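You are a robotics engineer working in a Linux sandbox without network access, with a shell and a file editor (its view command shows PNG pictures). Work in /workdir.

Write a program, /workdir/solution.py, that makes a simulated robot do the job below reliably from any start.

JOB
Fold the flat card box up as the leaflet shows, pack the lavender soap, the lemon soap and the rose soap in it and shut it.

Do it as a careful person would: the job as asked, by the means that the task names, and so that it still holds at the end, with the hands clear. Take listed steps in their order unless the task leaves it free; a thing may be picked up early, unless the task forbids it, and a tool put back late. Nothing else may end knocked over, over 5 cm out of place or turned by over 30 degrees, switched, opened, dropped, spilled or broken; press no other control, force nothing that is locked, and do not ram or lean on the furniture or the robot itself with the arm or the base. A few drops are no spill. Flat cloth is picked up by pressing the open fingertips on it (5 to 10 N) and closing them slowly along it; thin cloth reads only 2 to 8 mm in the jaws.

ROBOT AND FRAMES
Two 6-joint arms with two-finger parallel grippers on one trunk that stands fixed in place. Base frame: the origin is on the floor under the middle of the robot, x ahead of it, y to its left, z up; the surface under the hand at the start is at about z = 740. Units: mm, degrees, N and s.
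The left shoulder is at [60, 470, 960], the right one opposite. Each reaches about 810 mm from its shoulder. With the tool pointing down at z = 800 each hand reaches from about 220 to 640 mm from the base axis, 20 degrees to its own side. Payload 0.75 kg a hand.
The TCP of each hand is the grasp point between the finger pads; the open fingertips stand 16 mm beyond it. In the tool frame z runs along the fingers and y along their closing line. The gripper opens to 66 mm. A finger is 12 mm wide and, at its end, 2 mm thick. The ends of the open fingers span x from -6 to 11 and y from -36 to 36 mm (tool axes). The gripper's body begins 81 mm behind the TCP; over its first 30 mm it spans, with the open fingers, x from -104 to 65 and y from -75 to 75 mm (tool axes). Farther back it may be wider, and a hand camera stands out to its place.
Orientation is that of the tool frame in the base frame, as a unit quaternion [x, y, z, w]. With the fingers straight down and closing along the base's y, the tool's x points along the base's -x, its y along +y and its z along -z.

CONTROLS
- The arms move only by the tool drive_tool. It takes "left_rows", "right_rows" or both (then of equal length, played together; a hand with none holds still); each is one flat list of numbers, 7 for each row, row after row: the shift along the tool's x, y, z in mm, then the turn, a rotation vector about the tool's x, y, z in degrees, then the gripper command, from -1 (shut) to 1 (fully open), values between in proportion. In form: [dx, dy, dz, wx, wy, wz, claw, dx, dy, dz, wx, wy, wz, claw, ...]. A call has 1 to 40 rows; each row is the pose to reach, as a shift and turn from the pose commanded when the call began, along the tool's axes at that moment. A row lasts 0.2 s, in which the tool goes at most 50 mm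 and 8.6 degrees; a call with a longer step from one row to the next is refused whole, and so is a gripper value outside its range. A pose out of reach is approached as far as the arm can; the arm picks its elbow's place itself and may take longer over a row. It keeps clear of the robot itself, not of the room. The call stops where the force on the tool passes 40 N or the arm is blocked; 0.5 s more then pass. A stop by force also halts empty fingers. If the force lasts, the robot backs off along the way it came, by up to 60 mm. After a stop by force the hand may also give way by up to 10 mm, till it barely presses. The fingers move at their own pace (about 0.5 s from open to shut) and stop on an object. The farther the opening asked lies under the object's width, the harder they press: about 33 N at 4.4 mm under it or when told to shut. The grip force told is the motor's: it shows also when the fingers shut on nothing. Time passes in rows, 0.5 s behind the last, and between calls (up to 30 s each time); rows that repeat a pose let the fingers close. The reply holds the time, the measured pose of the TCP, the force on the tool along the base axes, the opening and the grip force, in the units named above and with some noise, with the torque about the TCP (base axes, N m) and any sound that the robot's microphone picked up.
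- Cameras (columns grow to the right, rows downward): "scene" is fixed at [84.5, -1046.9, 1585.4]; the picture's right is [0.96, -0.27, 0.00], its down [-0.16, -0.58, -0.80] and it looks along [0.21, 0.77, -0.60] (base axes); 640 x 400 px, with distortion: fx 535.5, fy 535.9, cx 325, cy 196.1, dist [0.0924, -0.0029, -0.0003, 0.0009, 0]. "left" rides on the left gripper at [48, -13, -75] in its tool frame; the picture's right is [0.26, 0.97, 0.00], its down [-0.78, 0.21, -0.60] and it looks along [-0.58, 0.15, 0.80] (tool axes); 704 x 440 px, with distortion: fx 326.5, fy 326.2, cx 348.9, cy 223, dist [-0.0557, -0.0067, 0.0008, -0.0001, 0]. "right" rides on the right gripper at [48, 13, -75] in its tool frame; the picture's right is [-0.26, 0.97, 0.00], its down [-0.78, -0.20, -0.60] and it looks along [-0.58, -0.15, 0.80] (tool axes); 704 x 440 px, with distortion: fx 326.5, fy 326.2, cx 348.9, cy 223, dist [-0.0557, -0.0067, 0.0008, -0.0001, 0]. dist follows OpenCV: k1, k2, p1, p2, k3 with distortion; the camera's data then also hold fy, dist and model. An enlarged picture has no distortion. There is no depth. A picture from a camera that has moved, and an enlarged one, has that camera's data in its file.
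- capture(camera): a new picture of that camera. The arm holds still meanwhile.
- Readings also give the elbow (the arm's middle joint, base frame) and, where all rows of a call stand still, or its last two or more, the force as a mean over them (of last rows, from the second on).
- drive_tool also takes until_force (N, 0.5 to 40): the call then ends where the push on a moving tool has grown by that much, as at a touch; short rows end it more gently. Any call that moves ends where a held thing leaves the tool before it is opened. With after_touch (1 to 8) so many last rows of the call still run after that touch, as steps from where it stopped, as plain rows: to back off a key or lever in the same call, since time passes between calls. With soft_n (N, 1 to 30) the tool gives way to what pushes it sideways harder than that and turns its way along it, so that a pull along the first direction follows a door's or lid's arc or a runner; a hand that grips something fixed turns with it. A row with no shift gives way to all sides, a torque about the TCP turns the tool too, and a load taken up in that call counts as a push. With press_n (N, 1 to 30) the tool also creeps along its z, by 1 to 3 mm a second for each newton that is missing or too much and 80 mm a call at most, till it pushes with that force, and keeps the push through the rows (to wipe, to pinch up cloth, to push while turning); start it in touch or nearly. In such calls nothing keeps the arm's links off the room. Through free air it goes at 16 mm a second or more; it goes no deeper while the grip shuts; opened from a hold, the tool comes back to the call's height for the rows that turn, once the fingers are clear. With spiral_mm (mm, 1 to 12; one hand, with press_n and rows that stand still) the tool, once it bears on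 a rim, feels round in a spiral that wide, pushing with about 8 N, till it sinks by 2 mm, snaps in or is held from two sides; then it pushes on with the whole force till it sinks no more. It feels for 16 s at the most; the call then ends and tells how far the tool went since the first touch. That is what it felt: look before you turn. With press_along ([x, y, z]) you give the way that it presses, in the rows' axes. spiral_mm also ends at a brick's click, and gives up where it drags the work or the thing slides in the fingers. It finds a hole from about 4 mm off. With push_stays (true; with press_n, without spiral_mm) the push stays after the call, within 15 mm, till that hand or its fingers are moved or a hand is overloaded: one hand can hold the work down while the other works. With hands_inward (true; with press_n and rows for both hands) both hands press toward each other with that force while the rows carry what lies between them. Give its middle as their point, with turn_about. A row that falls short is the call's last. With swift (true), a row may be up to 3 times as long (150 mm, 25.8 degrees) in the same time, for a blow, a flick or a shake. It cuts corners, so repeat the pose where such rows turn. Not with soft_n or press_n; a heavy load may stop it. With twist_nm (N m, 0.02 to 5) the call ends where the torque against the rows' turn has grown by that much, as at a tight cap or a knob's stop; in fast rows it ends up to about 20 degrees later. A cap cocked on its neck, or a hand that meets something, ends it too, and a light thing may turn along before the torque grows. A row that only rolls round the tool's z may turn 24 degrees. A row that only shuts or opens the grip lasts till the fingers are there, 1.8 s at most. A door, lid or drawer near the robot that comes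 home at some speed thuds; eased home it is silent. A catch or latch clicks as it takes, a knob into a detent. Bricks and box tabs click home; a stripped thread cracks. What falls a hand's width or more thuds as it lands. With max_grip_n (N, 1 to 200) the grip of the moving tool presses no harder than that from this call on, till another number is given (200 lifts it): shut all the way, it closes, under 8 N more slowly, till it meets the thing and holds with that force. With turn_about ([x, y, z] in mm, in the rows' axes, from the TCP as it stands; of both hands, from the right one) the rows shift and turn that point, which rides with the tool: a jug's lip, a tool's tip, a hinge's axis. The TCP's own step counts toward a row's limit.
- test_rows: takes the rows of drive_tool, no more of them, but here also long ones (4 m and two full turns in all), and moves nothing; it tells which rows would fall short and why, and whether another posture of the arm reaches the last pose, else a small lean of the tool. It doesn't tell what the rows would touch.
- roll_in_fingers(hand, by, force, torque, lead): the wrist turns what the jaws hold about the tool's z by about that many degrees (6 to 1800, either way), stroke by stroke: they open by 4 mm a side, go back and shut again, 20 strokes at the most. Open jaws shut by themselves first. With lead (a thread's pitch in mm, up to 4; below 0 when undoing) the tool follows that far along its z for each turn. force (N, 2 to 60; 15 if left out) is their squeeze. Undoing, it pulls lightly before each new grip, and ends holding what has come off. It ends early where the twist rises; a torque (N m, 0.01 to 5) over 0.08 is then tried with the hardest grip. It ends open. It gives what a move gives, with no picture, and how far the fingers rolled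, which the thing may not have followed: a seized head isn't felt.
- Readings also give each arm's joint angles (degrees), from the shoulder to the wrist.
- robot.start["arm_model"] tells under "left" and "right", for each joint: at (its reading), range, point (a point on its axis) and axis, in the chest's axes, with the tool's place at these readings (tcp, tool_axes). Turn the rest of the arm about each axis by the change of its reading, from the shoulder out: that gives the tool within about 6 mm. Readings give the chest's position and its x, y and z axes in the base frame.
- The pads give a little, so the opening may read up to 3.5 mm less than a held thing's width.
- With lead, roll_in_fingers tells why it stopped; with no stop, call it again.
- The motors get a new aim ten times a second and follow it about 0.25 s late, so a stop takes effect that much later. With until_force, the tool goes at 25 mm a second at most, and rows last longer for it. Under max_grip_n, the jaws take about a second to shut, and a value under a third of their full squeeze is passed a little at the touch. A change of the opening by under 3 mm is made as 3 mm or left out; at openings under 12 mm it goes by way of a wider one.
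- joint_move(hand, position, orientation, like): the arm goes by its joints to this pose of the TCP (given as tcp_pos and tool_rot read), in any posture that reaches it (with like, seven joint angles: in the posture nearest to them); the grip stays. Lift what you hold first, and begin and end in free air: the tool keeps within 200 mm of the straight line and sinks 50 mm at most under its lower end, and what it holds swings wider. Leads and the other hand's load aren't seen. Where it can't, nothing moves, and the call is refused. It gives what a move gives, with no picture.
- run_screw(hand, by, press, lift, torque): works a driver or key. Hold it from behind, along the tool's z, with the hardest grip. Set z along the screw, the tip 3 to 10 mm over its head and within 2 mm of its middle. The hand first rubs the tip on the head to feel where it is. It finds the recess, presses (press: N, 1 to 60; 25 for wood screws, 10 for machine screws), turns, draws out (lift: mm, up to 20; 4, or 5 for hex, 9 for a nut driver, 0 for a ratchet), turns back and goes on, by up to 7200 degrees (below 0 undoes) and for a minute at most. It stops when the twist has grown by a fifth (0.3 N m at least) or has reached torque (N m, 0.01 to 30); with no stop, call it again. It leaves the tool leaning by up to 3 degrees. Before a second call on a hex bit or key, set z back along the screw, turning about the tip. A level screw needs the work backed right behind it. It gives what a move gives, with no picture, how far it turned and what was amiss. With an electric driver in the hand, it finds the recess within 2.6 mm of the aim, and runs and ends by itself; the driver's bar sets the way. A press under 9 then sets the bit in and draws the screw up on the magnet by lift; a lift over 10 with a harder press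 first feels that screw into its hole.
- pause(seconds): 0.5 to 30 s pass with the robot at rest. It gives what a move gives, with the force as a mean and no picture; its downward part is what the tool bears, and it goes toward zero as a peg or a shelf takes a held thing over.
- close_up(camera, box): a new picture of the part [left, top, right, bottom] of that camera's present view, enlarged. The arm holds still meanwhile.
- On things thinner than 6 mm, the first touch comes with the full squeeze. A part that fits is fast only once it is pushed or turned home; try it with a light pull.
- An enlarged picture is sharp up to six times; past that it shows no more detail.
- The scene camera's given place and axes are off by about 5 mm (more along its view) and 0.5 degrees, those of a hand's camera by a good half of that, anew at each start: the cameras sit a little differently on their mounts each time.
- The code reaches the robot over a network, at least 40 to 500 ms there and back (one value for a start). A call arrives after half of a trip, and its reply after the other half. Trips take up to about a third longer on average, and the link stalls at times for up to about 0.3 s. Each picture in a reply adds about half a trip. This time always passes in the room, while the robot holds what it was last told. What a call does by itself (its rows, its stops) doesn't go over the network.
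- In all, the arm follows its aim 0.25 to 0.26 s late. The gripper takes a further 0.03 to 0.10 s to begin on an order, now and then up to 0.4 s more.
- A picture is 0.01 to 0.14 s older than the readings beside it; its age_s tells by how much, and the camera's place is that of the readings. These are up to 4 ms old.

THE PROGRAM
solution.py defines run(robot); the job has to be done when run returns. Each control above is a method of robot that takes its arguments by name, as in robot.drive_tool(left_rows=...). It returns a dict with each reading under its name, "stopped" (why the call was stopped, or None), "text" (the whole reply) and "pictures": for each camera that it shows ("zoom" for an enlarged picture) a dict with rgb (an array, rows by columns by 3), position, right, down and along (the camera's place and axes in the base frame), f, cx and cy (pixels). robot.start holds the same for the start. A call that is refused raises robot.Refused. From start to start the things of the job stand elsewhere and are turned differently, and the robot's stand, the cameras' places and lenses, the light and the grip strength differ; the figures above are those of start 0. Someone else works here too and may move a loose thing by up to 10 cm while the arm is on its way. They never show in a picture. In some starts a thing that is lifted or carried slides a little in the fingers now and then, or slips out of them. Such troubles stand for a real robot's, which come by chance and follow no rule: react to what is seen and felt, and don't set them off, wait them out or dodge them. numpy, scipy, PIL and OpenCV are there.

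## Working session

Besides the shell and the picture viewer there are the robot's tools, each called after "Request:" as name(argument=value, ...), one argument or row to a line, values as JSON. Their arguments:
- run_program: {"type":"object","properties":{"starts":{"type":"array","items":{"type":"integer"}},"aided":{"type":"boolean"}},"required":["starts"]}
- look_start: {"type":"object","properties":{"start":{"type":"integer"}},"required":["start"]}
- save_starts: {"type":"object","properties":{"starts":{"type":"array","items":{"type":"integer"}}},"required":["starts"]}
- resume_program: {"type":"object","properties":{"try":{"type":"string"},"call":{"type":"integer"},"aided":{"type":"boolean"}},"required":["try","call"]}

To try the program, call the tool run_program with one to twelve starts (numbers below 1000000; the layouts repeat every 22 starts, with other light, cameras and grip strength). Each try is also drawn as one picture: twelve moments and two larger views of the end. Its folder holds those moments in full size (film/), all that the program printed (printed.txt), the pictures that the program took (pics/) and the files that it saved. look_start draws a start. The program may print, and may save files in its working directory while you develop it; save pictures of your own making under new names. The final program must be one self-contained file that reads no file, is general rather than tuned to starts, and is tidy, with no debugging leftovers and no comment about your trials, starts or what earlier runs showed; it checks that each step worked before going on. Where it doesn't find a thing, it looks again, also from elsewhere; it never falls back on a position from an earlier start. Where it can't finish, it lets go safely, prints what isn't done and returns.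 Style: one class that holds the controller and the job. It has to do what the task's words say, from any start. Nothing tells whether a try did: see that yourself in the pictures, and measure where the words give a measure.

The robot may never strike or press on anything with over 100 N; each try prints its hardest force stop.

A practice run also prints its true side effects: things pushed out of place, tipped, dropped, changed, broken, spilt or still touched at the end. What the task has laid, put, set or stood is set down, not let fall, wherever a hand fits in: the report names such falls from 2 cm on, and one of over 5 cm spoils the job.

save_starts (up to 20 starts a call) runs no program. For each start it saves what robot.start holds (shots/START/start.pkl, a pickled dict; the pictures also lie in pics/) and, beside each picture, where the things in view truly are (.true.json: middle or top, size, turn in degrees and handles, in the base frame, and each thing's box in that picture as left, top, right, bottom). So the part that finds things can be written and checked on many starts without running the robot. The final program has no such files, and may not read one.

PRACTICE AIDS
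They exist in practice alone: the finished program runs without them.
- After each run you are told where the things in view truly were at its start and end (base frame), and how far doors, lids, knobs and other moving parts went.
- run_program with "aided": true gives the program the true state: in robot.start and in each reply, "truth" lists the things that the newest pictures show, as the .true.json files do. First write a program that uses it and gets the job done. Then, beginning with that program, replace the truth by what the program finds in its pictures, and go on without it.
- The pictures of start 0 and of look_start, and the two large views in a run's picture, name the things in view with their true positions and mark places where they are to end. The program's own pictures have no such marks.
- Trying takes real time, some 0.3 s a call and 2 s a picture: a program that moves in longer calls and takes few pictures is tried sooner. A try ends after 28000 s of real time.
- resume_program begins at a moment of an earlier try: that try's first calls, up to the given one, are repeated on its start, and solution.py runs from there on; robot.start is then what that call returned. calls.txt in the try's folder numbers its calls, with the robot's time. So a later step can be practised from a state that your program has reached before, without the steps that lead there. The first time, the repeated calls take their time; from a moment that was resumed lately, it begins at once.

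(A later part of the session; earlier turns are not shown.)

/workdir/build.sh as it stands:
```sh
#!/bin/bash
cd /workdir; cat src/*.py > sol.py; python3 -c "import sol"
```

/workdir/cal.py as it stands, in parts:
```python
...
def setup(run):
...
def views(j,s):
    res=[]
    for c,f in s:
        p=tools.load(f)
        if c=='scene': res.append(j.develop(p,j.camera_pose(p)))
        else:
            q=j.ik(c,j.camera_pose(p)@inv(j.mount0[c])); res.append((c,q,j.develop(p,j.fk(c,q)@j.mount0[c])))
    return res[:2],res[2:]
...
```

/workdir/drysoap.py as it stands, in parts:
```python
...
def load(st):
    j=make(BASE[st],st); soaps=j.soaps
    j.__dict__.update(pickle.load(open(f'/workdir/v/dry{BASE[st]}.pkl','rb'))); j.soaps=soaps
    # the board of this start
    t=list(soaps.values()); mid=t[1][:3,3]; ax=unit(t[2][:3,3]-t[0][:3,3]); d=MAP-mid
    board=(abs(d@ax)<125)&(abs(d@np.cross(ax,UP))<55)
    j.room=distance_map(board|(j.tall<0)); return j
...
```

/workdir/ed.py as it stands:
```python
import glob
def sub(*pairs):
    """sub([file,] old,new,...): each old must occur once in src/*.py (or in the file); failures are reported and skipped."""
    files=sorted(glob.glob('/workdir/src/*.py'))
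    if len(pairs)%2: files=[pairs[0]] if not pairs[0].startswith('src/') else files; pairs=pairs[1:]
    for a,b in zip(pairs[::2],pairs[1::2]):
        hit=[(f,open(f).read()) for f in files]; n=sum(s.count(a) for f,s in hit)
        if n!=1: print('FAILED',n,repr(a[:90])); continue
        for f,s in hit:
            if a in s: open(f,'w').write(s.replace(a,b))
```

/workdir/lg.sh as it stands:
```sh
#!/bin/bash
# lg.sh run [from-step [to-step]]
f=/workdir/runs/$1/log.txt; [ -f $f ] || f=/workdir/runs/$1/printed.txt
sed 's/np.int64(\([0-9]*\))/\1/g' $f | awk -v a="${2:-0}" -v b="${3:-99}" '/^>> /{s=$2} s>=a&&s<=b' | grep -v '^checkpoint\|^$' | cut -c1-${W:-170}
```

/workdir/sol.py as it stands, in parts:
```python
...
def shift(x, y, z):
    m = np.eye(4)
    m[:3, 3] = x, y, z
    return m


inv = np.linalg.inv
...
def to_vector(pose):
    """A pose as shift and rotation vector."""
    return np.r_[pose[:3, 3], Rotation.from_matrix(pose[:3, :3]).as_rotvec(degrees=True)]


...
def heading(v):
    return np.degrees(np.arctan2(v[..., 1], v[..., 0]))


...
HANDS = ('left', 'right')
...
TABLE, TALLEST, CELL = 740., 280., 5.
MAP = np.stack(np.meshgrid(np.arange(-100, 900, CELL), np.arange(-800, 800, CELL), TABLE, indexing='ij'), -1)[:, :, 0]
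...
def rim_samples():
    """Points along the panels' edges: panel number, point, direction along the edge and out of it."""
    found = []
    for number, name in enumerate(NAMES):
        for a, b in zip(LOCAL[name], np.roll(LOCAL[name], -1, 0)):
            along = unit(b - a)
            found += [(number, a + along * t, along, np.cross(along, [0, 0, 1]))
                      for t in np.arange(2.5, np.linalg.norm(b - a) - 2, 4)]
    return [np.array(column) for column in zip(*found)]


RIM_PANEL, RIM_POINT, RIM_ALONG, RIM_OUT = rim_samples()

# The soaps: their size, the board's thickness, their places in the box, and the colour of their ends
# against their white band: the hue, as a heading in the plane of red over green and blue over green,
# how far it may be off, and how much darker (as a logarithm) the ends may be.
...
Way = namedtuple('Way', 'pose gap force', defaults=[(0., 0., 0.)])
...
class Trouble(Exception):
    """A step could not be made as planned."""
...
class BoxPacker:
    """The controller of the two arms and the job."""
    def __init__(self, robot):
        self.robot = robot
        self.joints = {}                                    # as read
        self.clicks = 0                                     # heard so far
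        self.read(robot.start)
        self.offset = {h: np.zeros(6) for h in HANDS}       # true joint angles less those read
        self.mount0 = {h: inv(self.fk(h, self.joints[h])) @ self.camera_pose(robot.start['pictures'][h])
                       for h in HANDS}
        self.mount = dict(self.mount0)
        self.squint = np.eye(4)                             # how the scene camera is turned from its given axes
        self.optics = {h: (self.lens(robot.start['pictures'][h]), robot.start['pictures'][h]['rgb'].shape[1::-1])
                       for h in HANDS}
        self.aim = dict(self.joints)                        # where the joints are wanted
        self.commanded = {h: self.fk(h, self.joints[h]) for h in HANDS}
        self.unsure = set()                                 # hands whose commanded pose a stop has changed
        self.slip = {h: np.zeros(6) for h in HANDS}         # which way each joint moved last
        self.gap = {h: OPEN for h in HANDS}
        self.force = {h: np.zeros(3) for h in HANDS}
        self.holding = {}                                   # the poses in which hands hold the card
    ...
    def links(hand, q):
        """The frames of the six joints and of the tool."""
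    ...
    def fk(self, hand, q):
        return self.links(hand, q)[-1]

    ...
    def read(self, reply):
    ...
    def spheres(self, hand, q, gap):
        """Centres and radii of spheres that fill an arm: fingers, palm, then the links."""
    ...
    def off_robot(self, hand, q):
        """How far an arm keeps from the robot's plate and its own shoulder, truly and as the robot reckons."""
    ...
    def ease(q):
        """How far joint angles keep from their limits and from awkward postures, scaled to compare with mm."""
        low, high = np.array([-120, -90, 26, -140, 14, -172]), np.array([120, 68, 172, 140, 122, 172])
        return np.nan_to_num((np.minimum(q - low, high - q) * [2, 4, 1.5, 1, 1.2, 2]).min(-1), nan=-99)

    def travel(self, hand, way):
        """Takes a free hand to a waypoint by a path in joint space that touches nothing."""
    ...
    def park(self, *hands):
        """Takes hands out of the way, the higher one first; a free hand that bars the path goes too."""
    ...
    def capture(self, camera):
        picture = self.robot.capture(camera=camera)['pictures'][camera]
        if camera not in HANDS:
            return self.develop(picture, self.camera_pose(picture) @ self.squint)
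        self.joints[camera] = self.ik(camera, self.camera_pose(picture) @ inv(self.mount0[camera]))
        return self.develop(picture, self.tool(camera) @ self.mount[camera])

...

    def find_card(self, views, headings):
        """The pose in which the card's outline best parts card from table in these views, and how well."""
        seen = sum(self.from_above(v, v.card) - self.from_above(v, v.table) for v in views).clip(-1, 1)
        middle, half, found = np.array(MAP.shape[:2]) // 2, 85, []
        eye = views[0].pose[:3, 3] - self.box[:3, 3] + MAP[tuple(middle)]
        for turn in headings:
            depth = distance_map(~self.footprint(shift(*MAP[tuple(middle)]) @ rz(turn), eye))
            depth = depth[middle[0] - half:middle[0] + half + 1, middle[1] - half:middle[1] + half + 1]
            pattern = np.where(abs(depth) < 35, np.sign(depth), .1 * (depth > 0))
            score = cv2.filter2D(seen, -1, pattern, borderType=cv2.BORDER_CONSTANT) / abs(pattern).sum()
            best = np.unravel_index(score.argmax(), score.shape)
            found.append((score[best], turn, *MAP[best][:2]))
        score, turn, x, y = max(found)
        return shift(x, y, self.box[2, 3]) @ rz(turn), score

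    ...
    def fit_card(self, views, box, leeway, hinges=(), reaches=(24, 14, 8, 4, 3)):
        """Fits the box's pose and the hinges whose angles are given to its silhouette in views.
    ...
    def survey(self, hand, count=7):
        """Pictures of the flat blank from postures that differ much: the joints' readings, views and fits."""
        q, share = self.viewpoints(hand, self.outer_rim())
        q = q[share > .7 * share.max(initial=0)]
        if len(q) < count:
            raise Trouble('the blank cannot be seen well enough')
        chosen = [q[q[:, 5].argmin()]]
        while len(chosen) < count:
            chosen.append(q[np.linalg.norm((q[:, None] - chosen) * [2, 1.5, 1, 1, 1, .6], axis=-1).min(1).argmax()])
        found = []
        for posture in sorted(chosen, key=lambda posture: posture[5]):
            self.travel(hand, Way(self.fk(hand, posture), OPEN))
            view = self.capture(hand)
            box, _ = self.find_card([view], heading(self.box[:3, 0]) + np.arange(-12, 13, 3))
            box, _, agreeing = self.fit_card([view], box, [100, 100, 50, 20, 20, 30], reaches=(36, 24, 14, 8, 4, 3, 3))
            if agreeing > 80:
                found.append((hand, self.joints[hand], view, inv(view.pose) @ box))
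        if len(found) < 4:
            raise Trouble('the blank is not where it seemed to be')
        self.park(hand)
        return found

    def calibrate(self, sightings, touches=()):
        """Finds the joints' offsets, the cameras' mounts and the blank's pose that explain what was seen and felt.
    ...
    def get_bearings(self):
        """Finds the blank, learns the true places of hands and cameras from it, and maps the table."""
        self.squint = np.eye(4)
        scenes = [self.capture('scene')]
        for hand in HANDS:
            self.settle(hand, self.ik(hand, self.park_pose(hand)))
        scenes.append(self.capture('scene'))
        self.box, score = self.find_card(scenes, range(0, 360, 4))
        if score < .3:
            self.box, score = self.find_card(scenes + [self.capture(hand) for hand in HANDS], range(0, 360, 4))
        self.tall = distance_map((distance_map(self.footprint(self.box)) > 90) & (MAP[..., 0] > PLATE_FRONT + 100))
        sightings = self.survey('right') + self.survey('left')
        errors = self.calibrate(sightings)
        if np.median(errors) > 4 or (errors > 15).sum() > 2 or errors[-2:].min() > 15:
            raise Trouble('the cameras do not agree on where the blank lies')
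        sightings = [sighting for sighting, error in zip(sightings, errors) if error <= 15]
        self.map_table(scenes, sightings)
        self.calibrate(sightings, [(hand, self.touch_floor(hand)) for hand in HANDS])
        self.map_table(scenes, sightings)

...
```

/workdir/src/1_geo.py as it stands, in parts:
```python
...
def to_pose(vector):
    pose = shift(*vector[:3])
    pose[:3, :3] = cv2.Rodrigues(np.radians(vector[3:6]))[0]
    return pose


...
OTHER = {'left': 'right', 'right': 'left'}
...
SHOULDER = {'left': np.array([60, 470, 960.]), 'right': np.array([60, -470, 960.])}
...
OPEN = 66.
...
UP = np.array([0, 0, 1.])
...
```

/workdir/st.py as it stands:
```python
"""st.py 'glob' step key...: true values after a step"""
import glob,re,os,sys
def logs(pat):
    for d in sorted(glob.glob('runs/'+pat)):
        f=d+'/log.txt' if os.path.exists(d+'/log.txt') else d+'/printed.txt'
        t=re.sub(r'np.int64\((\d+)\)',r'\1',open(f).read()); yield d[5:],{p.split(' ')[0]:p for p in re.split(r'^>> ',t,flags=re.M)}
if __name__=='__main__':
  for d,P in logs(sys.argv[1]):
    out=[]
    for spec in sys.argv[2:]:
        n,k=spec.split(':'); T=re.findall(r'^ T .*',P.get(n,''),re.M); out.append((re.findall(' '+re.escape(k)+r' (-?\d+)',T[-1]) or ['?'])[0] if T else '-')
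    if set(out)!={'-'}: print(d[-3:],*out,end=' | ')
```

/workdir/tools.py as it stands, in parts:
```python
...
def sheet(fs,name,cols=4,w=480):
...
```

```bash
cd /workdir && export OMP_NUM_THREADS=1 OPENBLAS_NUM_THREADS=1; grep -l "meet the robot" runs/07[09]_*/*.txt runs/083*/log.txt | grep -v calls; sed -n '/^FINGERS/,/^RADII/p' src/1_geo.py; cat > body_chk.py <<'E'
from cal import *
for run in sorted(glob.glob('runs/07[09]_*')+glob.glob('runs/083_*')):
    try: log=pickle.load(open(run+'/log.pkl','rb'))
    except: continue
    for i,(n,k,r) in enumerate(log):
        for key,v in r.items():
            if 'out of reach' in key:
                h=key.split()[0]; j=BoxPacker.__new__(BoxPacker); j.offset={h:np.zeros(6)}; j.joints={}; j.clicks=0
                j.read(log[i-1][2]); p0=j.fk(h,j.joints[h]+.7*j.sag(j.joints[h])); rows=np.reshape(k[h+'_rows'],(-1,7)); row=int(re.search(r'row (\d+)',v)[1])
                print(run,i,h,v,'n',len(rows),'other',j.joints[OTHER[h]])
                for rr in range(max(row-2,0),min(row+1,len(rows))):
                    q=j.ik(h,p0@to_pose(rows[rr,:6])); c,rad=j.spheres(h,q,OPEN)
                    sh=np.linalg.norm(c-np.clip(c,SHOULDER[h]-130*UP,SHOULDER[h]),axis=-1)-90-rad
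                    ua=j.links(h,q)
                    print('   ',rr+1,q,'off',j.off_robot(h,q).round(),'sh',sh.min().round(),sh.argmin(),'tcp',j.fk(h,q)[:3,3])
E
python3 body_chk.py
```

```text
runs/079_start172/log.txt
runs/079_start172/printed.txt
runs/079_start174/log.txt
runs/079_start174/printed.txt
runs/083_start193/log.txt
runs/083_start196/log.txt
FINGERS = np.stack([FINGER, FINGER * [1, -1, 1, 1]], 1).reshape(-1, 4)
SLEEVE = np.array([(0, 0, z, 36) for z in range(0, FOREARM, 45)])      # in the forearm's frame
ARM = np.array([(0, 0, 190, 42), (0, 0, 245, 42), (0, 0, 300, 42)])     # in the upper arm's frame
RADII = np.vstack([FINGERS, PALM, CUFF, SLEEVE, ARM])[:, 3]Traceback (most recent call last):
  File "/workdir/body_chk.py", line 9, in <module>
    j.read(log[i-1][2]); p0=j.fk(h,j.joints[h]+.7*j.sag(j.joints[h])); rows=np.reshape(k[h+'_rows'],(-1,7)); row=int(re.search(r'row (\d+)',v)[1])
    ~~~~~~^^^^^^^^^^^^^
  File "/workdir/sol.py", line 338, in read
    coarse = np.delete(np.array(reply[hand + '_joint angles'], float), 2)
                                ~~~~~^^^^^^^^^^^^^^^^^^^^^^^^
KeyError: 'left_joint angles'
```

```bash
cd /workdir && export OMP_NUM_THREADS=1 OPENBLAS_NUM_THREADS=1; sed -i "s/j.read(log\[i-1\]\[2\]);/j.read([x[2] for x in log[:i] if 'left_joint angles' in x[2]][-1]);/" body_chk.py; python3 body_chk.py; sed -n '/^FINGER =/,/^FINGERS/p' src/1_geo.py; grep -n "^SHOULDER\|^PLATE\|^UPPER" src/1_geo.py
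```

```text
runs/079_start172 12 right row 7 (row 7: the arm would meet the robot's body; short by 8.0 mm and 3.0 degrees) n 9 other [  6.1 -14.3 105.6   0.1  89.   -3.9]
    6 [105.7 -10.8 138.8 -32.2  80.1  16.1] off 49.0 sh 49.0 39 tcp [ 116.7 -284.6  928.9]
    7 [113.2  -9.5 141.  -34.1  81.6  26.9] off 37.0 sh 37.0 39 tcp [ 103.7 -290.8  925.4]
    8 [113.2  -9.5 141.  -34.1  81.6  26.9] off 37.0 sh 37.0 39 tcp [ 103.7 -290.8  925.4]
runs/079_start174 12 right row 7 (row 7: the arm would meet the robot's body; short by 3.0 mm and 1.0 degrees) n 9 other [  6.1 -14.4 105.7   0.   88.8  -3.9]
    6 [103.7 -10.5 138.9 -31.6  79.9  16.2] off 48.0 sh 48.0 39 tcp [ 121.9 -287.9  926.6]
    7 [111.2  -9.2 141.  -33.5  81.5  26.9] off 36.0 sh 36.0 39 tcp [ 108.7 -293.9  923.2]
    8 [111.2  -9.2 141.  -33.5  81.5  26.9] off 36.0 sh 36.0 39 tcp [ 108.7 -293.9  923.2]
runs/083_start193 91 right row 14 (row 14: the arm would meet the robot's body; short by 12.0 mm and 5.0 degrees) n 16 other [  6.5 -18.7 112.   -0.2  90.6  -2.1]
    13 [108.5  -1.7 128.4 -37.3  86.1 -70.7] off 58.0 sh 58.0 55 tcp [ 108.7 -234.9  947.2]
    14 [113.6   0.1 128.4 -40.3  87.  -70.3] off 58.0 sh 58.0 55 tcp [  94.9 -227.5  947.5]
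    15 [113.6   0.1 128.4 -40.3  87.  -70.3] off 58.0 sh 58.0 55 tcp [  94.9 -227.5  947.5]
runs/083_start193 107 right row 12 (row 12: the arm would meet the robot's body; short by 10.0 mm and 6.0 degrees) n 14 other [  6.4 -18.7 111.9  -0.2  90.6  -2.6]
    11 [109.   -5.5 138.5 -28.   84.8 -27.3] off 32.0 sh 32.0 20 tcp [ 101.4 -304.   918.8]
    12 [115.3  -2.8 138.7 -30.9  85.3 -24. ] off 34.0 sh 34.0 20 tcp [  91.6 -297.9  916.5]
    13 [115.3  -2.8 138.7 -30.9  85.3 -24. ] off 34.0 sh 34.0 20 tcp [  91.6 -297.9  916.5]
runs/083_start196 13 right row 7 (row 7: the arm would meet the robot's body; short by 3.0 mm and 2.0 degrees) n 9 other [  6.4 -14.3 105.5  -0.2  89.1  -3.5]
    6 [103.2 -11.3 139.7 -32.2  77.9  18. ] off 46.0 sh 46.0 39 tcp [ 123.6 -285.7  924.1]
    7 [110.4  -9.5 139.7 -35.1  81.4  26.4] off 45.0 sh 45.0 39 tcp [ 111.5 -283.4  929.5]
    8 [110.4  -9.5 139.7 -35.1  81.4  26.4] off 45.0 sh 45.0 39 tcp [ 111.5 -283.4  929.5]
FINGER = np.array([(2.5, 1.5, 12, 4), (-.5, 3.5, 5, 4.5), (5.5, 3.5, 5, 4.5), (-3, 6, -5, 6), (7, 6, -5, 6),
                   (-6, 9, -16, 8), (9, 9, -16, 8), (-10, 12, -28, 10), (12, 12, -28, 10),
                   (-14, 15, -42, 12), (15, 15, -42, 12), (-17, 16, -58, 13), (17, 16, -58, 13)])
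PALM = np.array([(x, y, -90, 18) for x in (-7, 7) for y in (-61, -37, -12, 12, 37, 61)]
                + [(55, -13, -86, 18), (55, 13, -86, 18), (32, 0, -103, 22), (-92, 0, -118, 35),
                   (-52, 0, -122, 24), (-4, -14, -115, 33), (-4, 14, -115, 33)])
CUFF = np.array([(0, 0, z, 38) for z in (-152, -180, -205)])
FINGERS = np.stack([FINGER, FINGER * [1, -1, 1, 1]], 1).reshape(-1, 4)
98:SHOULDER = {'left': np.array([60, 470, 960.]), 'right': np.array([60, -470, 960.])}
99:UPPER_ARM, FOREARM, WRIST = (59.55, 0, 300), 300, 199.7
104:PLATE_FRONT, PLATE_BOTTOM, PLATE_TOP = 171, 773, 833        # the plate that carries the arms
```

```bash
cd /workdir && export OMP_NUM_THREADS=1 OPENBLAS_NUM_THREADS=1; python3 - <<'E'
from ed import sub
sub('''    def find_card(self, views, headings):
        """The pose in which the card's outline best parts card from table in these views, and how well."""
''','''    def find_card(self, views, headings, within=np.inf):
        """The pose in which the card's outline best parts card from table in these views, and how well."""
        near = np.linalg.norm(MAP - self.box[:3, 3], axis=-1) < within
''',
'''            best = np.unravel_index(score.argmax(), score.shape)''','''            best = np.unravel_index((score * near).argmax(), score.shape)''',
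'''        """Pictures of the flat blank from postures that differ much: the joints' readings, views and fits."""''',
'''        """Pictures of the flat blank from postures that differ much, each with its hand and the joints' readings."""''',
'''        found = []
        for posture in sorted(chosen, key=lambda posture: posture[5]):
            self.travel(hand, Way(self.fk(hand, posture), OPEN))
            view = self.capture(hand)
            box, _ = self.find_card([view], heading(self.box[:3, 0]) + np.arange(-12, 13, 3))
            box, _, agreeing = self.fit_card([view], box, [100, 100, 50, 20, 20, 30], reaches=(36, 24, 14, 8, 4, 3, 3))
            if agreeing > 80:
                found.append((hand, self.joints[hand], view, inv(view.pose) @ box))
        if len(found) < 4:
            raise Trouble('the blank is not where it seemed to be')
        self.park(hand)
        return found
''','''        shots = []
        for posture in sorted(chosen, key=lambda posture: posture[5]):
            self.travel(hand, Way(self.fk(hand, posture), OPEN))
            view = self.capture(hand)
            shots.append((hand, self.joints[hand], view))
        self.park(hand)
        return shots

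    def sight(self, shots, rough):
        """The shots that show the blank near where it is thought to lie, each with the blank's pose from its camera."""
        sightings = []
        for hand, q, view in shots:
            view, box = view._replace(pose=self.fk(hand, q + self.offset[hand]) @ self.mount[hand]), self.box
            if rough:
                box, _ = self.find_card([view], heading(box[:3, 0]) + np.arange(-12, 13, 3), 120)
            box, _, agreeing = self.fit_card([view], box, [100, 100, 50, 20, 20, 30],
                                             reaches=(36, 24) * rough + (14, 8, 4, 3, 3))
            if agreeing > 80 and (abs(to_vector(inv(self.box) @ box)) < [100, 100, 50, 12, 12, 15]).all():
                sightings.append((hand, q, view, inv(view.pose) @ box))
        return sightings

    def reconcile(self, shots):
        """Calibrates by a survey, first roughly and then finely; returns the sightings that agree."""
        for rough in (True, False):
            sightings = self.sight(shots, rough)
            errors = self.calibrate(sightings) if sightings else np.zeros(0)
        sightings = [sighting for sighting, error in zip(sightings, errors) if error < 12]
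        if min(sum(sighting[0] == hand for sighting in sightings) for hand in HANDS) < 5 or np.median(errors) > 4.5:
            self.offset, self.mount = {hand: np.zeros(6) for hand in HANDS}, dict(self.mount0)
            raise Trouble('the cameras do not agree on where the blank lies')
        return sightings
''',
'''        sightings = self.survey('right') + self.survey('left')
        errors = self.calibrate(sightings)
        if np.median(errors) > 4 or (errors > 15).sum() > 2 or errors[-2:].min() > 15:
            raise Trouble('the cameras do not agree on where the blank lies')
        sightings = [sighting for sighting, error in zip(sightings, errors) if error <= 15]
''','''        sightings = self.reconcile(self.survey('right') + self.survey('left'))
''',
'''        self.squint = np.eye(4)
        scenes = [self.capture('scene')]''','''        self.squint, self.box = np.eye(4), shift(0, 0, TABLE)
        scenes = [self.capture('scene')]''',
'np.array([-120, -90, 26, -140, 14, -172]), np.array([120, 68,','np.array([-104, -90, 26, -140, 14, -172]), np.array([104, 68,')
E
./build.sh; cat > cal2.py <<'E'
from cal import *
for run in sys.argv[1:]:
    run=run.split('/')[-1]
    j,true,sets=setup(run)
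    for s in sets:
        j.offset={h:np.zeros(6) for h in HANDS}; j.mount=dict(j.mount0)
        sc,vs=views(j,s)
        j.box=shift(0,0,TABLE); j.box,score=j.find_card(sc,range(0,360,4)); b0=to_vector(inv(true)@j.box)[[0,1,5]]
        out=[]; cal=j.calibrate
        def c(a,t=()): e=BoxPacker.calibrate(j,a,t); out.append((len(e),round(np.median(e),1),round(e.max(),1))); return e
        j.calibrate=c
        try: n=len(j.reconcile(vs))
        except Trouble as e: n=str(e)
        try: ck=pickle.load(open(f'runs/{run}/1.pkl','rb')); d=[round(abs(ck['offset'][h]-j.offset[h]).max(),1) for h in HANDS]
        except: d=None
        print(run[4:],b0,'%.2f'%score,str(out).replace('np.float64',''),n,to_vector(inv(true)@j.box)[[0,1,2,5]],str(d).replace('np.float64',''),flush=True)
E
(python3 cal2.py runs/083_* runs/070_start13* > /tmp/a.txt &) ; python3 cal2.py runs/079_* runs/070_start14* > /tmp/b.txt; sleep 20; cat /tmp/a.txt /tmp/b.txt
```

```text
start179 [ 0. 10.  0.] 0.61 [(14, (2.1), (5.1)), (14, (2.1), (5.2))] 14 [ 6.8 -2.5 -0.4  0. ] [(0.1), (0.0)]
start181 [ 0. -5.  0.] 0.66 [(14, (1.3), (2.3)), (14, (1.3), (2.2))] 14 [-1.1 -0.   0.   0.4] [(0.0), (0.0)]
start182 [2.8 0.  1. ] 0.53 [(13, (1.5), (2.5)), (13, (1.5), (2.5))] 13 [-0.6 -5.1  5.9 -0.5] [(0.2), (0.5)]
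start183 [2.8 7.1 1. ] 0.54 [(13, (2.5), (12.2)), (13, (1.9), (9.6))] 13 [-4.6 -9.1  7.9 -1.3] None
start185 [9.9 5.7 1. ] 0.66 [(14, (1.5), (7.3)), (14, (1.5), (7.3))] 14 [-2.9 -0.7  1.4  0.9] [(0.3), (0.1)]
start186 [5.7 2.8 1. ] 0.54 [(14, (1.0), (5.7)), (14, (1.0), (5.6))] 14 [-3.4 -3.8  3.6  0.7] [(0.4), (0.2)]
start187 [13.4 -3.5  1. ] 0.54 [(13, (2.3), (11.9)), (13, (2.8), (16.1))] 12 [ 2.7 -8.2  2.4 -0.7] [(0.4), (0.3)]
start188 [2.1 0.7 1. ] 0.41 [(14, (2.2), (5.0)), (14, (1.9), (3.9))] 14 [ 4.6  0.4 -1.2 -0.6] [(0.5), (0.1)]
start191 [ 6.4 10.6  1. ] 0.42 [(14, (2.4), (7.1)), (14, (2.6), (6.6))] 14 [ 4.  -0.6  3.2 -0.1] [(0.8), (0.1)]
start193 [ 34.6 -17.7   1. ] 0.49 [(13, (2.2), (25.4)), (13, (3.0), (11.1))] 13 [ 0.7 -7.6  3.2  0.2] None
start193 [ 38.2 -21.2   1. ] 0.38 [(13, (2.6), (20.4)), (14, (2.9), (11.3))] 14 [ 3.7 -7.4  5.1 -0.5] None
start194 [2.8 5.7 1. ] 0.67 [(14, (1.3), (4.7)), (14, (1.3), (4.7))] 14 [ 4.8  0.2  0.2 -0. ] [(0.0), (0.1)]
start196 [6.4 2.1 1. ] 0.66 [(13, (1.8), (3.6)), (14, (1.9), (3.1))] 14 [ 6.5 -4.3  5.9 -0.7] [(0.5), (0.1)]
start132 [  0. -10.   0.] 0.66 [(14, (1.2), (2.8)), (14, (1.2), (2.7))] 14 [-2.1 -1.6  1.1 -0. ] [(0.1), (0.0)]
start133 [-0.7 37.5  1. ] 0.53 [(14, (2.2), (3.6)), (14, (2.2), (3.6))] 14 [-4.  -1.4  1.1  0.2] [(0.4), (0.1)]
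start134 [2.8 5.7 1. ] 0.65 [(13, (1.7), (7.8)), (14, (2.1), (9.3))] 14 [ 1.6 -2.2  4.8  0.1] [(0.6), (0.3)]
start135 [-10. -25.   0.] 0.72 [(14, (1.9), (3.7)), (14, (1.9), (3.7))] 14 [ 6.7 -4.1 -0.1  0.1] [(0.0), (0.1)]
start138 [-4.2 -7.1  1. ] 0.53 [(13, (1.4), (14.9)), (13, (1.3), (7.0))] 13 [-0.1 -1.7  7.5 -0.3] [(0.3), (0.5)]
start139 [-7.8 -3.5  1. ] 0.55 [(13, (2.0), (5.2)), (13, (1.9), (5.3))] 13 [-2.  -8.9  6.3 -1.1] [(0.2), (0.2)]
start158 [ 10. -30.   0.] 0.67 [(14, (0.8), (1.4)), (14, (0.8), (1.4))] 14 [-2.5 -2.8  2.3 -0.1] [(0.1), (0.1)]
start159 [10. -5.  0.] 0.68 [(14, (1.4), (2.6)), (14, (1.4), (2.5))] 14 [-1.3 -0.1 -0.5  0.3] [(0.0), (0.1)]
start161 [ 12.7 -11.3   1. ] 0.47 [(13, (2.6), (8.1)), (13, (2.4), (7.1))] 13 [ -1.5 -10.8   5.3  -1.2] [(0.3), (0.3)]
start163 [9.9 5.7 1. ] 0.67 [(14, (1.6), (7.5)), (14, (1.5), (7.5))] 14 [-2.2  0.2  1.7  0.9] [(0.4), (0.1)]
start166 [-8.5  4.2  1. ] 0.51 [(14, (1.9), (3.5)), (14, (1.9), (3.4))] 14 [ 4.3  2.2 -0.6 -0.6] [(0.5), (0.1)]
start168 [ 5. 10.  0.] 0.66 [(14, (1.1), (1.8)), (14, (1.1), (1.8))] 14 [ 2.6 -0.3  0.9 -0.1] [(0.1), (0.1)]
start169 [ 2.8 -7.1  1. ] 0.55 [(14, (1.6), (6.1)), (14, (1.8), (5.8))] 14 [ 1.4 -1.1  4.7  0.4] [(0.3), (0.3)]
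start170 [ 2.8 12.7  1. ] 0.65 [(14, (1.7), (8.9)), (14, (1.7), (8.8))] 14 [ 5.8  4.4  2.8 -0. ] [(0.1), (0.1)]
start172 [-4.2 -1.4  1. ] 0.54 [(14, (2.4), (9.9)), (14, (2.7), (10.0))] 14 [ 4.4 -0.7  0.3  0.1] [(0.3), (0.0)]
start173 [13.4  2.1  1. ] 0.67 [(14, (1.6), (3.3)), (14, (1.6), (3.3))] 14 [0.4 2.2 1.7 0.6] [(0.2), (0.3)]
start174 [ 9.9 -1.4  1. ] 0.47 [(13, (3.4), (10.0)), (14, (3.1), (9.9))] 14 [ 7.6 -5.4  6.  -0.9] [(0.4), (0.2)]
start175 [ -2.3 -20.   -1. ] 0.72 [(14, (1.9), (3.5)), (14, (1.9), (3.6))] 14 [ 0.5 -1.3 -0.1  0.4] [(0.1), (0.2)]
start140 [17.  -8.5  1. ] 0.67 [(14, (2.2), (6.1)), (14, (2.2), (6.3))] 14 [ 5.1 -0.5 -0.   0.1] [(0.1), (0.1)]
start142 [  2.1 -14.8   1. ] 0.55 [(14, (1.1), (3.1)), (14, (1.0), (3.0))] 14 [-2.9 -4.6  3.7  0.6] [(0.2), (0.2)]
start143 [13.4 10.6  1. ] 0.53 [(13, (1.4), (9.2)), (13, (1.6), (14.3))] 12 [ 2.5 -6.5  2.6 -0.5] [(0.3), (0.2)]
start145 [  0.7 -10.6   1. ] 0.64 [(14, (1.9), (8.4)), (14, (1.9), (8.4))] 14 [ 3.4 -3.   2.9 -0.6] [(0.1), (0.1)]
start146 [ 5. 10.  0.] 0.75 [(14, (1.2), (2.1)), (14, (1.2), (1.9))] 14 [ 3.1 -0.5  1.  -0.3] [(0.0), (0.1)]
start149 [ 2.8 -7.1  1. ] 0.55 [(14, (1.9), (4.5)), (14, (2.0), (5.1))] 14 [ 4.1 -6.6  1.7 -0.6] [(0.4), (0.3)]
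```

```bash
cd /workdir; W=230 ./lg.sh 083_start182 13 13; echo; W=230 ./lg.sh 083_start186 5 5; echo; W=230 ./lg.sh 083_start188 6 6;  W=230 ./lg.sh 083_start188 10 10; echo; W=230 ./lg.sh 083_start187 14 14; python3 st.py '083_*' 12:w+ 12:w- 12:bw 13:flap 13:bw 13:lid 2>&1 | tail -14
```

```text
>> 13 pack the soaps real 2035 cpu 52
   see lavender [411.   91.8 774.6  50.4]
   fit [140, 136, 142] {} [-2.4 -4.4  0.1]
   see lavender [414.8  93.6 774.6  49.6]
   set down left [ 35.  -41.    9.5] tilt 25 gap 45.1
   fit [146, 147, 147] {} [ 0.7  1.  -0.5]
   see lavender [ 354.1 -150.1  766.1  100. ]
   see lemon [470.4  36.9 774.6  44.4]
   fit [182, 180, 181] {} [ 3.1  2.6 -0.4]
   see lemon [476.9  39.6 774.6  44.8]
   set down right [-35.  -41.    9.5] tilt 25 gap 45.1
   fit [82, 82, 83] {} [-0.8 -2.2  1.2]
   see lemon [ 287.8 -153.8  766.1  102.4]
   see rose None
   see rose None
   fit [157, 157, 155] {} [-0.1 -0.6 -0.7]
   see rose None
   see rose None
   see rose [524.8 -18.4 774.6  52.4]
   see rose [536.5 -13.2 774.6  50.8]
   see rose None
   see rose None
   fit [202, 185, 183] {} [2.  2.9 0.2]
   see rose None
   see rose None
   see rose None
   see rose [526.  -17.4 774.6  43.6]
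   see rose [535.7 -13.5 774.6  52.4]
   see rose None
   see rose None
   fit [164, 164, 164] {} [-2.4 -2.2  0.1]
   see rose None
   see rose None
   see rose None
   see rose None
   see rose None
   see rose None
Trouble: the rose soap is not to be seen
 T! [316.0, -104.0, 741.0] 14.0 tilt 0 be- 89 fw 90 wt 81 iw 98 bw 25 lid 4 w+ 90 w- 92 flap 77
 M! [ 314.  -107.2  742.6   13.8] s+ 92 s- 90 fe+ 90 fe- 90 be+ 90 be- 90 fw 90 wt 90 iw 90 bw 25 lid 4 w+ 90 w- 90 flap 76 t 931.5 call 365
  soaps {'lavender': ([358.0, -143.0, 754.0], -76.0, 0), 'lemon': ([291.0, -149.0, 754.0], 104.0, 0), 'rose': ([534.0, -13.0, 761.0], -128.0, 0)}
   fit [128, 127, 127] {} [ 0.9  2.  -0.5]
   see rose None
   fit [121, 120, 116] {} [-0.6  0.   0. ]
   see rose None
   see rose None
   see rose None
   see rose None
   see rose None
   see rose None
Trouble: the rose soap is not to be seen
 T! [316.0, -104.0, 741.0] 14.0 tilt 0 be- 89 fw 90 wt 81 iw 98 bw 25 lid 4 w+ 90 w- 92 flap 77
 M! [ 313.9 -105.2  742.6   13.3] s+ 92 s- 90 fe+ 90 fe- 90 be+ 90 be- 90 fw 90 wt 90 iw 90 bw 25 lid 4 w+ 90 w- 90 flap 76 t 969.4 call 386
  soaps {'lavender': ([358.0, -143.0, 754.0], -76.0, 0), 'lemon': ([291.0, -149.0, 754.0], 104.0, 0), 'rose': ([534.0, -13.0, 761.0], -128.0, 0)}
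   fit [136, 137, 137] {} [-0.1  0.9  0.4]
   see rose [534.5 -16.2 774.6  50.8]
   see rose None
   see rose None
   fit [209, 212, 209] {} [-0.7 -4.6  0. ]
   see rose None
   see rose [534.2 -12.3 774.6  46.8]
   see rose [536.4 -13.2 774.6  54. ]
   set down right [-0.  40.  11.2] tilt 26 gap 46.4
   fit [164, 163, 163] {} [ 1.5  1.4 -0. ]
   see rose [307.4 -72.4 766.1  10.8]
 T [316.0, -104.0, 741.0] 14.0 tilt 0 s+ 91 s- 90 be+ 89 be- 89 fw 90 wt 81 iw 98 bw 25 lid 4 w- 92
 M [ 315.1 -107.3  742.6   13.7] s+ 92 s- 90 fe+ 90 fe- 90 be+ 90 be- 90 fw 90 wt 90 iw 90 bw 25 lid 4 w+ 90 w- 90 flap 76 t 1031.3 call 415
  soaps {'lavender': ([358.0, -143.0, 754.0], -76.0, 0), 'lemon': ([291.0, -155.0, 754.0], 103.0, 0), 'rose': ([306.0, -67.0, 754.0], -168.0, 0)}

>> 5 turn in an ear real 967 cpu 42
  ['fe-'] m 7 left hold [   0. -120.    3.] tilt 0 k [-88. 126.  32.] q [62. 60. 43.  1. 66.  2.] call 127
   fit [157, 157, 157] {} [-0.6 -1.   0.7]
  ! 395.1 stopped in row 9 (right hand): the force on the tool passed its limit at 40 N (the readings are from after the stop); the commanded pose is now the measured one {}
Trouble: stopped in row 9 (right hand): the force on the tool passed its limit at 40 N (the readings are from after the stop); the commanded pose is now the measured one
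 T! [353.0, -175.0, 742.0] -33.0 tilt 0 s+ 92 s- 92 fe+ 86 fe- 6 be+ 90 be- -31
 M! [ 352.6 -176.5  742.   -33.6] s+ 92 s- 92 fe+ 90 fe- -29 be+ 90 be- -29 t 395.1 call 136
   fit [172, 170, 170, 171] {'fe-': -6} [-3.4  2.2  1.3]
  ['fe-'] m 6 left hold [ 30. -60.   3.] tilt 0 k [-83. 125.  32.] q [63. 59. 47.  0. 64.  2.] call 144
   fit [96, 97, 97] {} [-1.2 -1.7 -0.2]
 T [353.0, -175.0, 741.0] -33.0 tilt 0 s+ 91 s- 91 fe+ 86 fe- 88 be+ 90 be- -31
 M [ 349.1 -173.7  742.   -32.5] s+ 92 s- 92 fe+ 90 fe- 90 be+ 90 be- -29 t 452.0 call 155

>> 6 turn in an ear real 1072 cpu 51
carry right [ 340. -180.] -22.311081578232386
   fit [222, 222, 222] {} [-0.9 -0.5  0.4]
  ['fe-'] m 10 left hold [  30. -120.    3.] tilt 22 k [-92. 126.  32.] q [66. 58. 48. -3. 64. 22.] call 156
   fit [124, 122, 123] {} [ 1.1  0.5 -0.4]
  ! 434.6 stopped in row 8 (right hand): the force on the tool passed its limit at 40 N (the readings are from after the stop); the commanded pose is now the measured one {}
Trouble: stopped in row 8 (right hand): the force on the tool passed its limit at 40 N (the readings are from after the stop); the commanded pose is now the measured one
 T! [334.0, -177.0, 742.0] -21.0 tilt 0 s+ 92 s- 91 fe- -3 be+ 89 be- 86
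 M! [ 340.2 -180.1  738.8  -22.3] s+ 92 s- 92 fe+ 90 fe- -37 be+ 90 be- 90 t 434.6 call 164
   fit [228, 206, 228, 227] {'fe-': -16} [-3.  -1.6  1. ]
  ['fe-'] m 10 left hold [   0. -120.    3.] tilt 2 k [-89. 126.  32.] q [67. 58. 49. -3. 64. 21.] call 172
   fit [72, 72, 72] {} [ 0.7  3.2 -0.7]
   fit [173, 173, 173] {} [-2.  -0.9  0.8]
 T [334.0, -177.0, 741.0] -21.0 tilt 0 s+ 92 s- 92 fe+ 88 fe- 89 be+ 89 be- 86
 M [ 336.5 -177.8  738.8  -21.2] s+ 92 s- 92 fe+ 90 fe- 90 be+ 90 be- 90 t 491.4 call 185
>> 10 fold a wing of the lid real 1917 cpu 65
carry left [ 325. -100.] 2.342741430082524
   fit [127, 126, 121] {} [ 6.9 -4.1 -0.6]
  ['bw', 'w+'] m 10 right hold [ 0. 93. 20.] tilt 0 k [ 110. -236.  147.] q [  6.  -2. 135.  54.  32.   7.] call 275
   fit [137, 136, 128] {} [-1.3 -2.2  0.5]
Trouble: the right hand does not hold the card as it should
 T! [324.0, -102.0, 741.0] 2.0 tilt 0 s+ 92 s- 91 fe+ 90 fe- 90 fw 90 wt 82 iw 99 lid 9 flap 1
 M! [ 330.8 -106.   738.8    2.2] s+ 92 s- 92 fe+ 90 fe- 90 be+ 90 be- 90 fw 90 wt 90 iw 90 bw 38 lid 5 flap 1 t 726.5 call 282
   fit [200, 199, 200, 200] {'bw': 35, 'w+': -1} [-2.3  1.9 -0.7]
carry left [338.5 -76. ] -3.000174005858324
   fit [108, 105, 104] {} [ 1.9 -2.8 -0. ]
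  ['bw', 'w+'] m 10 right hold [ 0. 93. 20.] tilt 0 k [ 110. -243.  140.] q [ 10.  -4. 139.  63.  26.   5.] call 295
   fit [170, 165, 165] {} [-0.7 -2.6  0. ]
   fit [161, 162, 161, 159] {'bw': 34} [ 0.8 -0.4  0.5]
 T [334.0, -77.0, 741.0] -2.0 tilt 0 s+ 91 s- 91 fe+ 90 fe- 90 fw 90 wt 82 iw 99 lid 9 w+ 93 flap -6
 M [340.2 -81.9 738.8  -2.5] s+ 92 s- 92 fe+ 90 fe- 90 be+ 90 be- 90 fw 90 wt 90 iw 90 bw 34 lid 5 w+ 90 flap 1 t 828.0 call 310

>> 14 shut the lid real 2586 cpu 72
  ['bw', 'lid'] m 10 right hold [ 0. 93. 20.] tilt 0 k [   0. -277.  125.] q [ 24.  -4. 128.  58.  43.  -5.] call 359
   fit [98, 98, 97] {} [ 1.6 -3.2  0. ]
 7:-3/-2/5 9:-1/-2/5 12:1/-2/6 16:0/-2/8 20:-2/-2/8 30:-1/-2/8 42:0/-2/9 54:-1/-2/9 65:1/-1/9 73:1/-0/9
 86:1/1/5 89:1/1/4 89:-1/0/4   fit [187, 212, 216, 213] {'lid': 36} [-3.8  0.1  0.3]
Trouble: the lid has come to only 126 degrees
 T! [369.0, -79.0, 741.0] -10.0 tilt 0 s+ 91 s- 91 be+ 90 be- 90 wt 81 iw 98 bw 87 lid 93 w+ 92 w- 92 flap 86
 M! [365.6 -85.3 739.6 -10. ] s+ 92 s- 92 fe+ 90 fe- 90 be+ 90 be- 90 fw 90 wt 90 iw 90 bw 90 lid 36 w+ 90 w- 90 flap 76 t 1030.9 call 390
  soaps {'lavender': ([324.0, -116.0, 754.0], -102.0, 0), 'lemon': ([397.0, -118.0, 754.0], 79.0, 0), 'rose': ([377.0, -41.0, 754.0], -9.0, 0)}
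   fit [83, 183, 182, 182] {'bw': 88, 'lid': 91} [ 2.5 -0.2 -0.3]
  ['bw', 'lid'] m 10 right k [-0.  7. 86.] q [ 43.  24. 107.  40.  29.  22.] call 393
   fit [231, 224, 224] {} [ 1.7  0.5 -0.1]
 87:-3/-2/8
 90:-3/-2/7 91:0/-2/9 91:0/-2/8   fit [241, 111, 253, 253] {'lid': 90} [-1.7  1.5  0.7]
 T [369.0, -78.0, 741.0] -10.0 tilt 0 s+ 91 s- 91 be+ 90 be- 90 wt 81 iw 98 bw 87 lid 93 w+ 92 w- 92 flap 86
 M [368.5 -84.1 739.6  -9.7] s+ 92 s- 92 fe+ 90 fe- 90 be+ 90 be- 90 fw 90 wt 90 iw 90 bw 88 lid 90 w+ 90 w- 90 flap 76 t 1077.5 call 411
  soaps {'lavender': ([324.0, -116.0, 754.0], -102.0, 0), 'lemon': ([397.0, -118.0, 754.0], 79.0, 0), 'rose': ([377.0, -41.0, 754.0], -9.0, 0)}
DONE
 T! [369.0, -78.0, 741.0] -10.0 tilt 0 s+ 91 s- 91 be+ 90 be- 90 wt 81 iw 98 bw 87 lid 93 w+ 92 w- 92 flap 86
 M! [368.5 -84.1 739.6  -9.7] s+ 92 s- 92 fe+ 90 fe- 90 be+ 90 be- 90 fw 90 wt 90 iw 90 bw 88 lid 90 w+ 90 w- 90 flap 76 t 1077.5 call 412
  soaps {'lavender': ([324.0, -116.0, 754.0], -102.0, 0), 'lemon': ([397.0, -118.0, 754.0], 79.0, 0), 'rose': ([377.0, -41.0, 754.0], -9.0, 0)}
end t 1081.0 real 2894
179 ? 89 ? 77 28 ? | 181 ? ? ? 78 26 ? | 182 ? 92 ? ? 25 4 | 185 ? 92 ? 77 23 ? | 186 ? 90 ? ? 26 ? | 187 92 ? ? 74 27 5 | 188 ? ? ? ? 21 ? | 191 ? ? 24 ? 23 ? | 194 ? 91 ? 76 ? ? | 196 ? 93 ? 77 25 ? | 
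```

```bash
cd /workdir && export OMP_NUM_THREADS=1 OPENBLAS_NUM_THREADS=1; cat ds.py | head -40; python3 - <<'E'
import tools,glob
fs=sorted(f for f in glob.glob('runs/083_start182/pics/*.png') if 'zoom' not in f and 330<int(f.split('/')[-1][:3])<440)
print(len(fs))
tools.sheet(fs[4:24],'s',4,400)
E
```

```text
"""Views of a run as the program had them, with the truth."""
from devrun import *
import tools,glob,json
class R0: start={}
def views(run,kinds=('left','right','scene'),first=1):
    log=pickle.load(open(f'/workdir/runs/{run}/log.pkl','rb'))
    cks=sorted((pickle.load(open(f,'rb')) for f in glob.glob(f'/workdir/runs/{run}/[0-9]*.pkl')),key=lambda d:d['calls'])
    files=[f for f in sorted(glob.glob(f'/workdir/runs/{run}/pics/*.png')) if not f.split('/')[-1].startswith('000')]
    k=0; base=cks[0]['calls']-0 if False else 0
    for i,(n,a,r) in enumerate(log):
        if n not in('capture','close_up'): continue
        f=files[k]; k+=1; cam=a['camera']
        if n=='close_up' or cam not in kinds: continue
        past=[c for c in cks if c['calls']<=i]
        if len(past)<first: continue
        j=Run.__new__(Run); j.__dict__.update(pickle.loads(pickle.dumps(past[-1] if past else cks[0])))
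        pic=dict(r['pictures'][cam]); pic['rgb']=cv2.imread(f)[:,:,::-1].copy()
        class RB:
            def capture(s,camera): return {'pictures':{cam:pic}}
        j.robot=RB(); v=j.capture(cam)
        t={x['name'].replace('flat card box','').strip():x for x in r.get('truth',[])}
        yield i,f,cam,j,v,t
def true_soaps(t): return {k.split()[0]:shift(*v['centre'][:2],v['centre'][2]+11)@rz(v['yaw']) for k,v in t.items() if k.endswith(' soap')}
42
```

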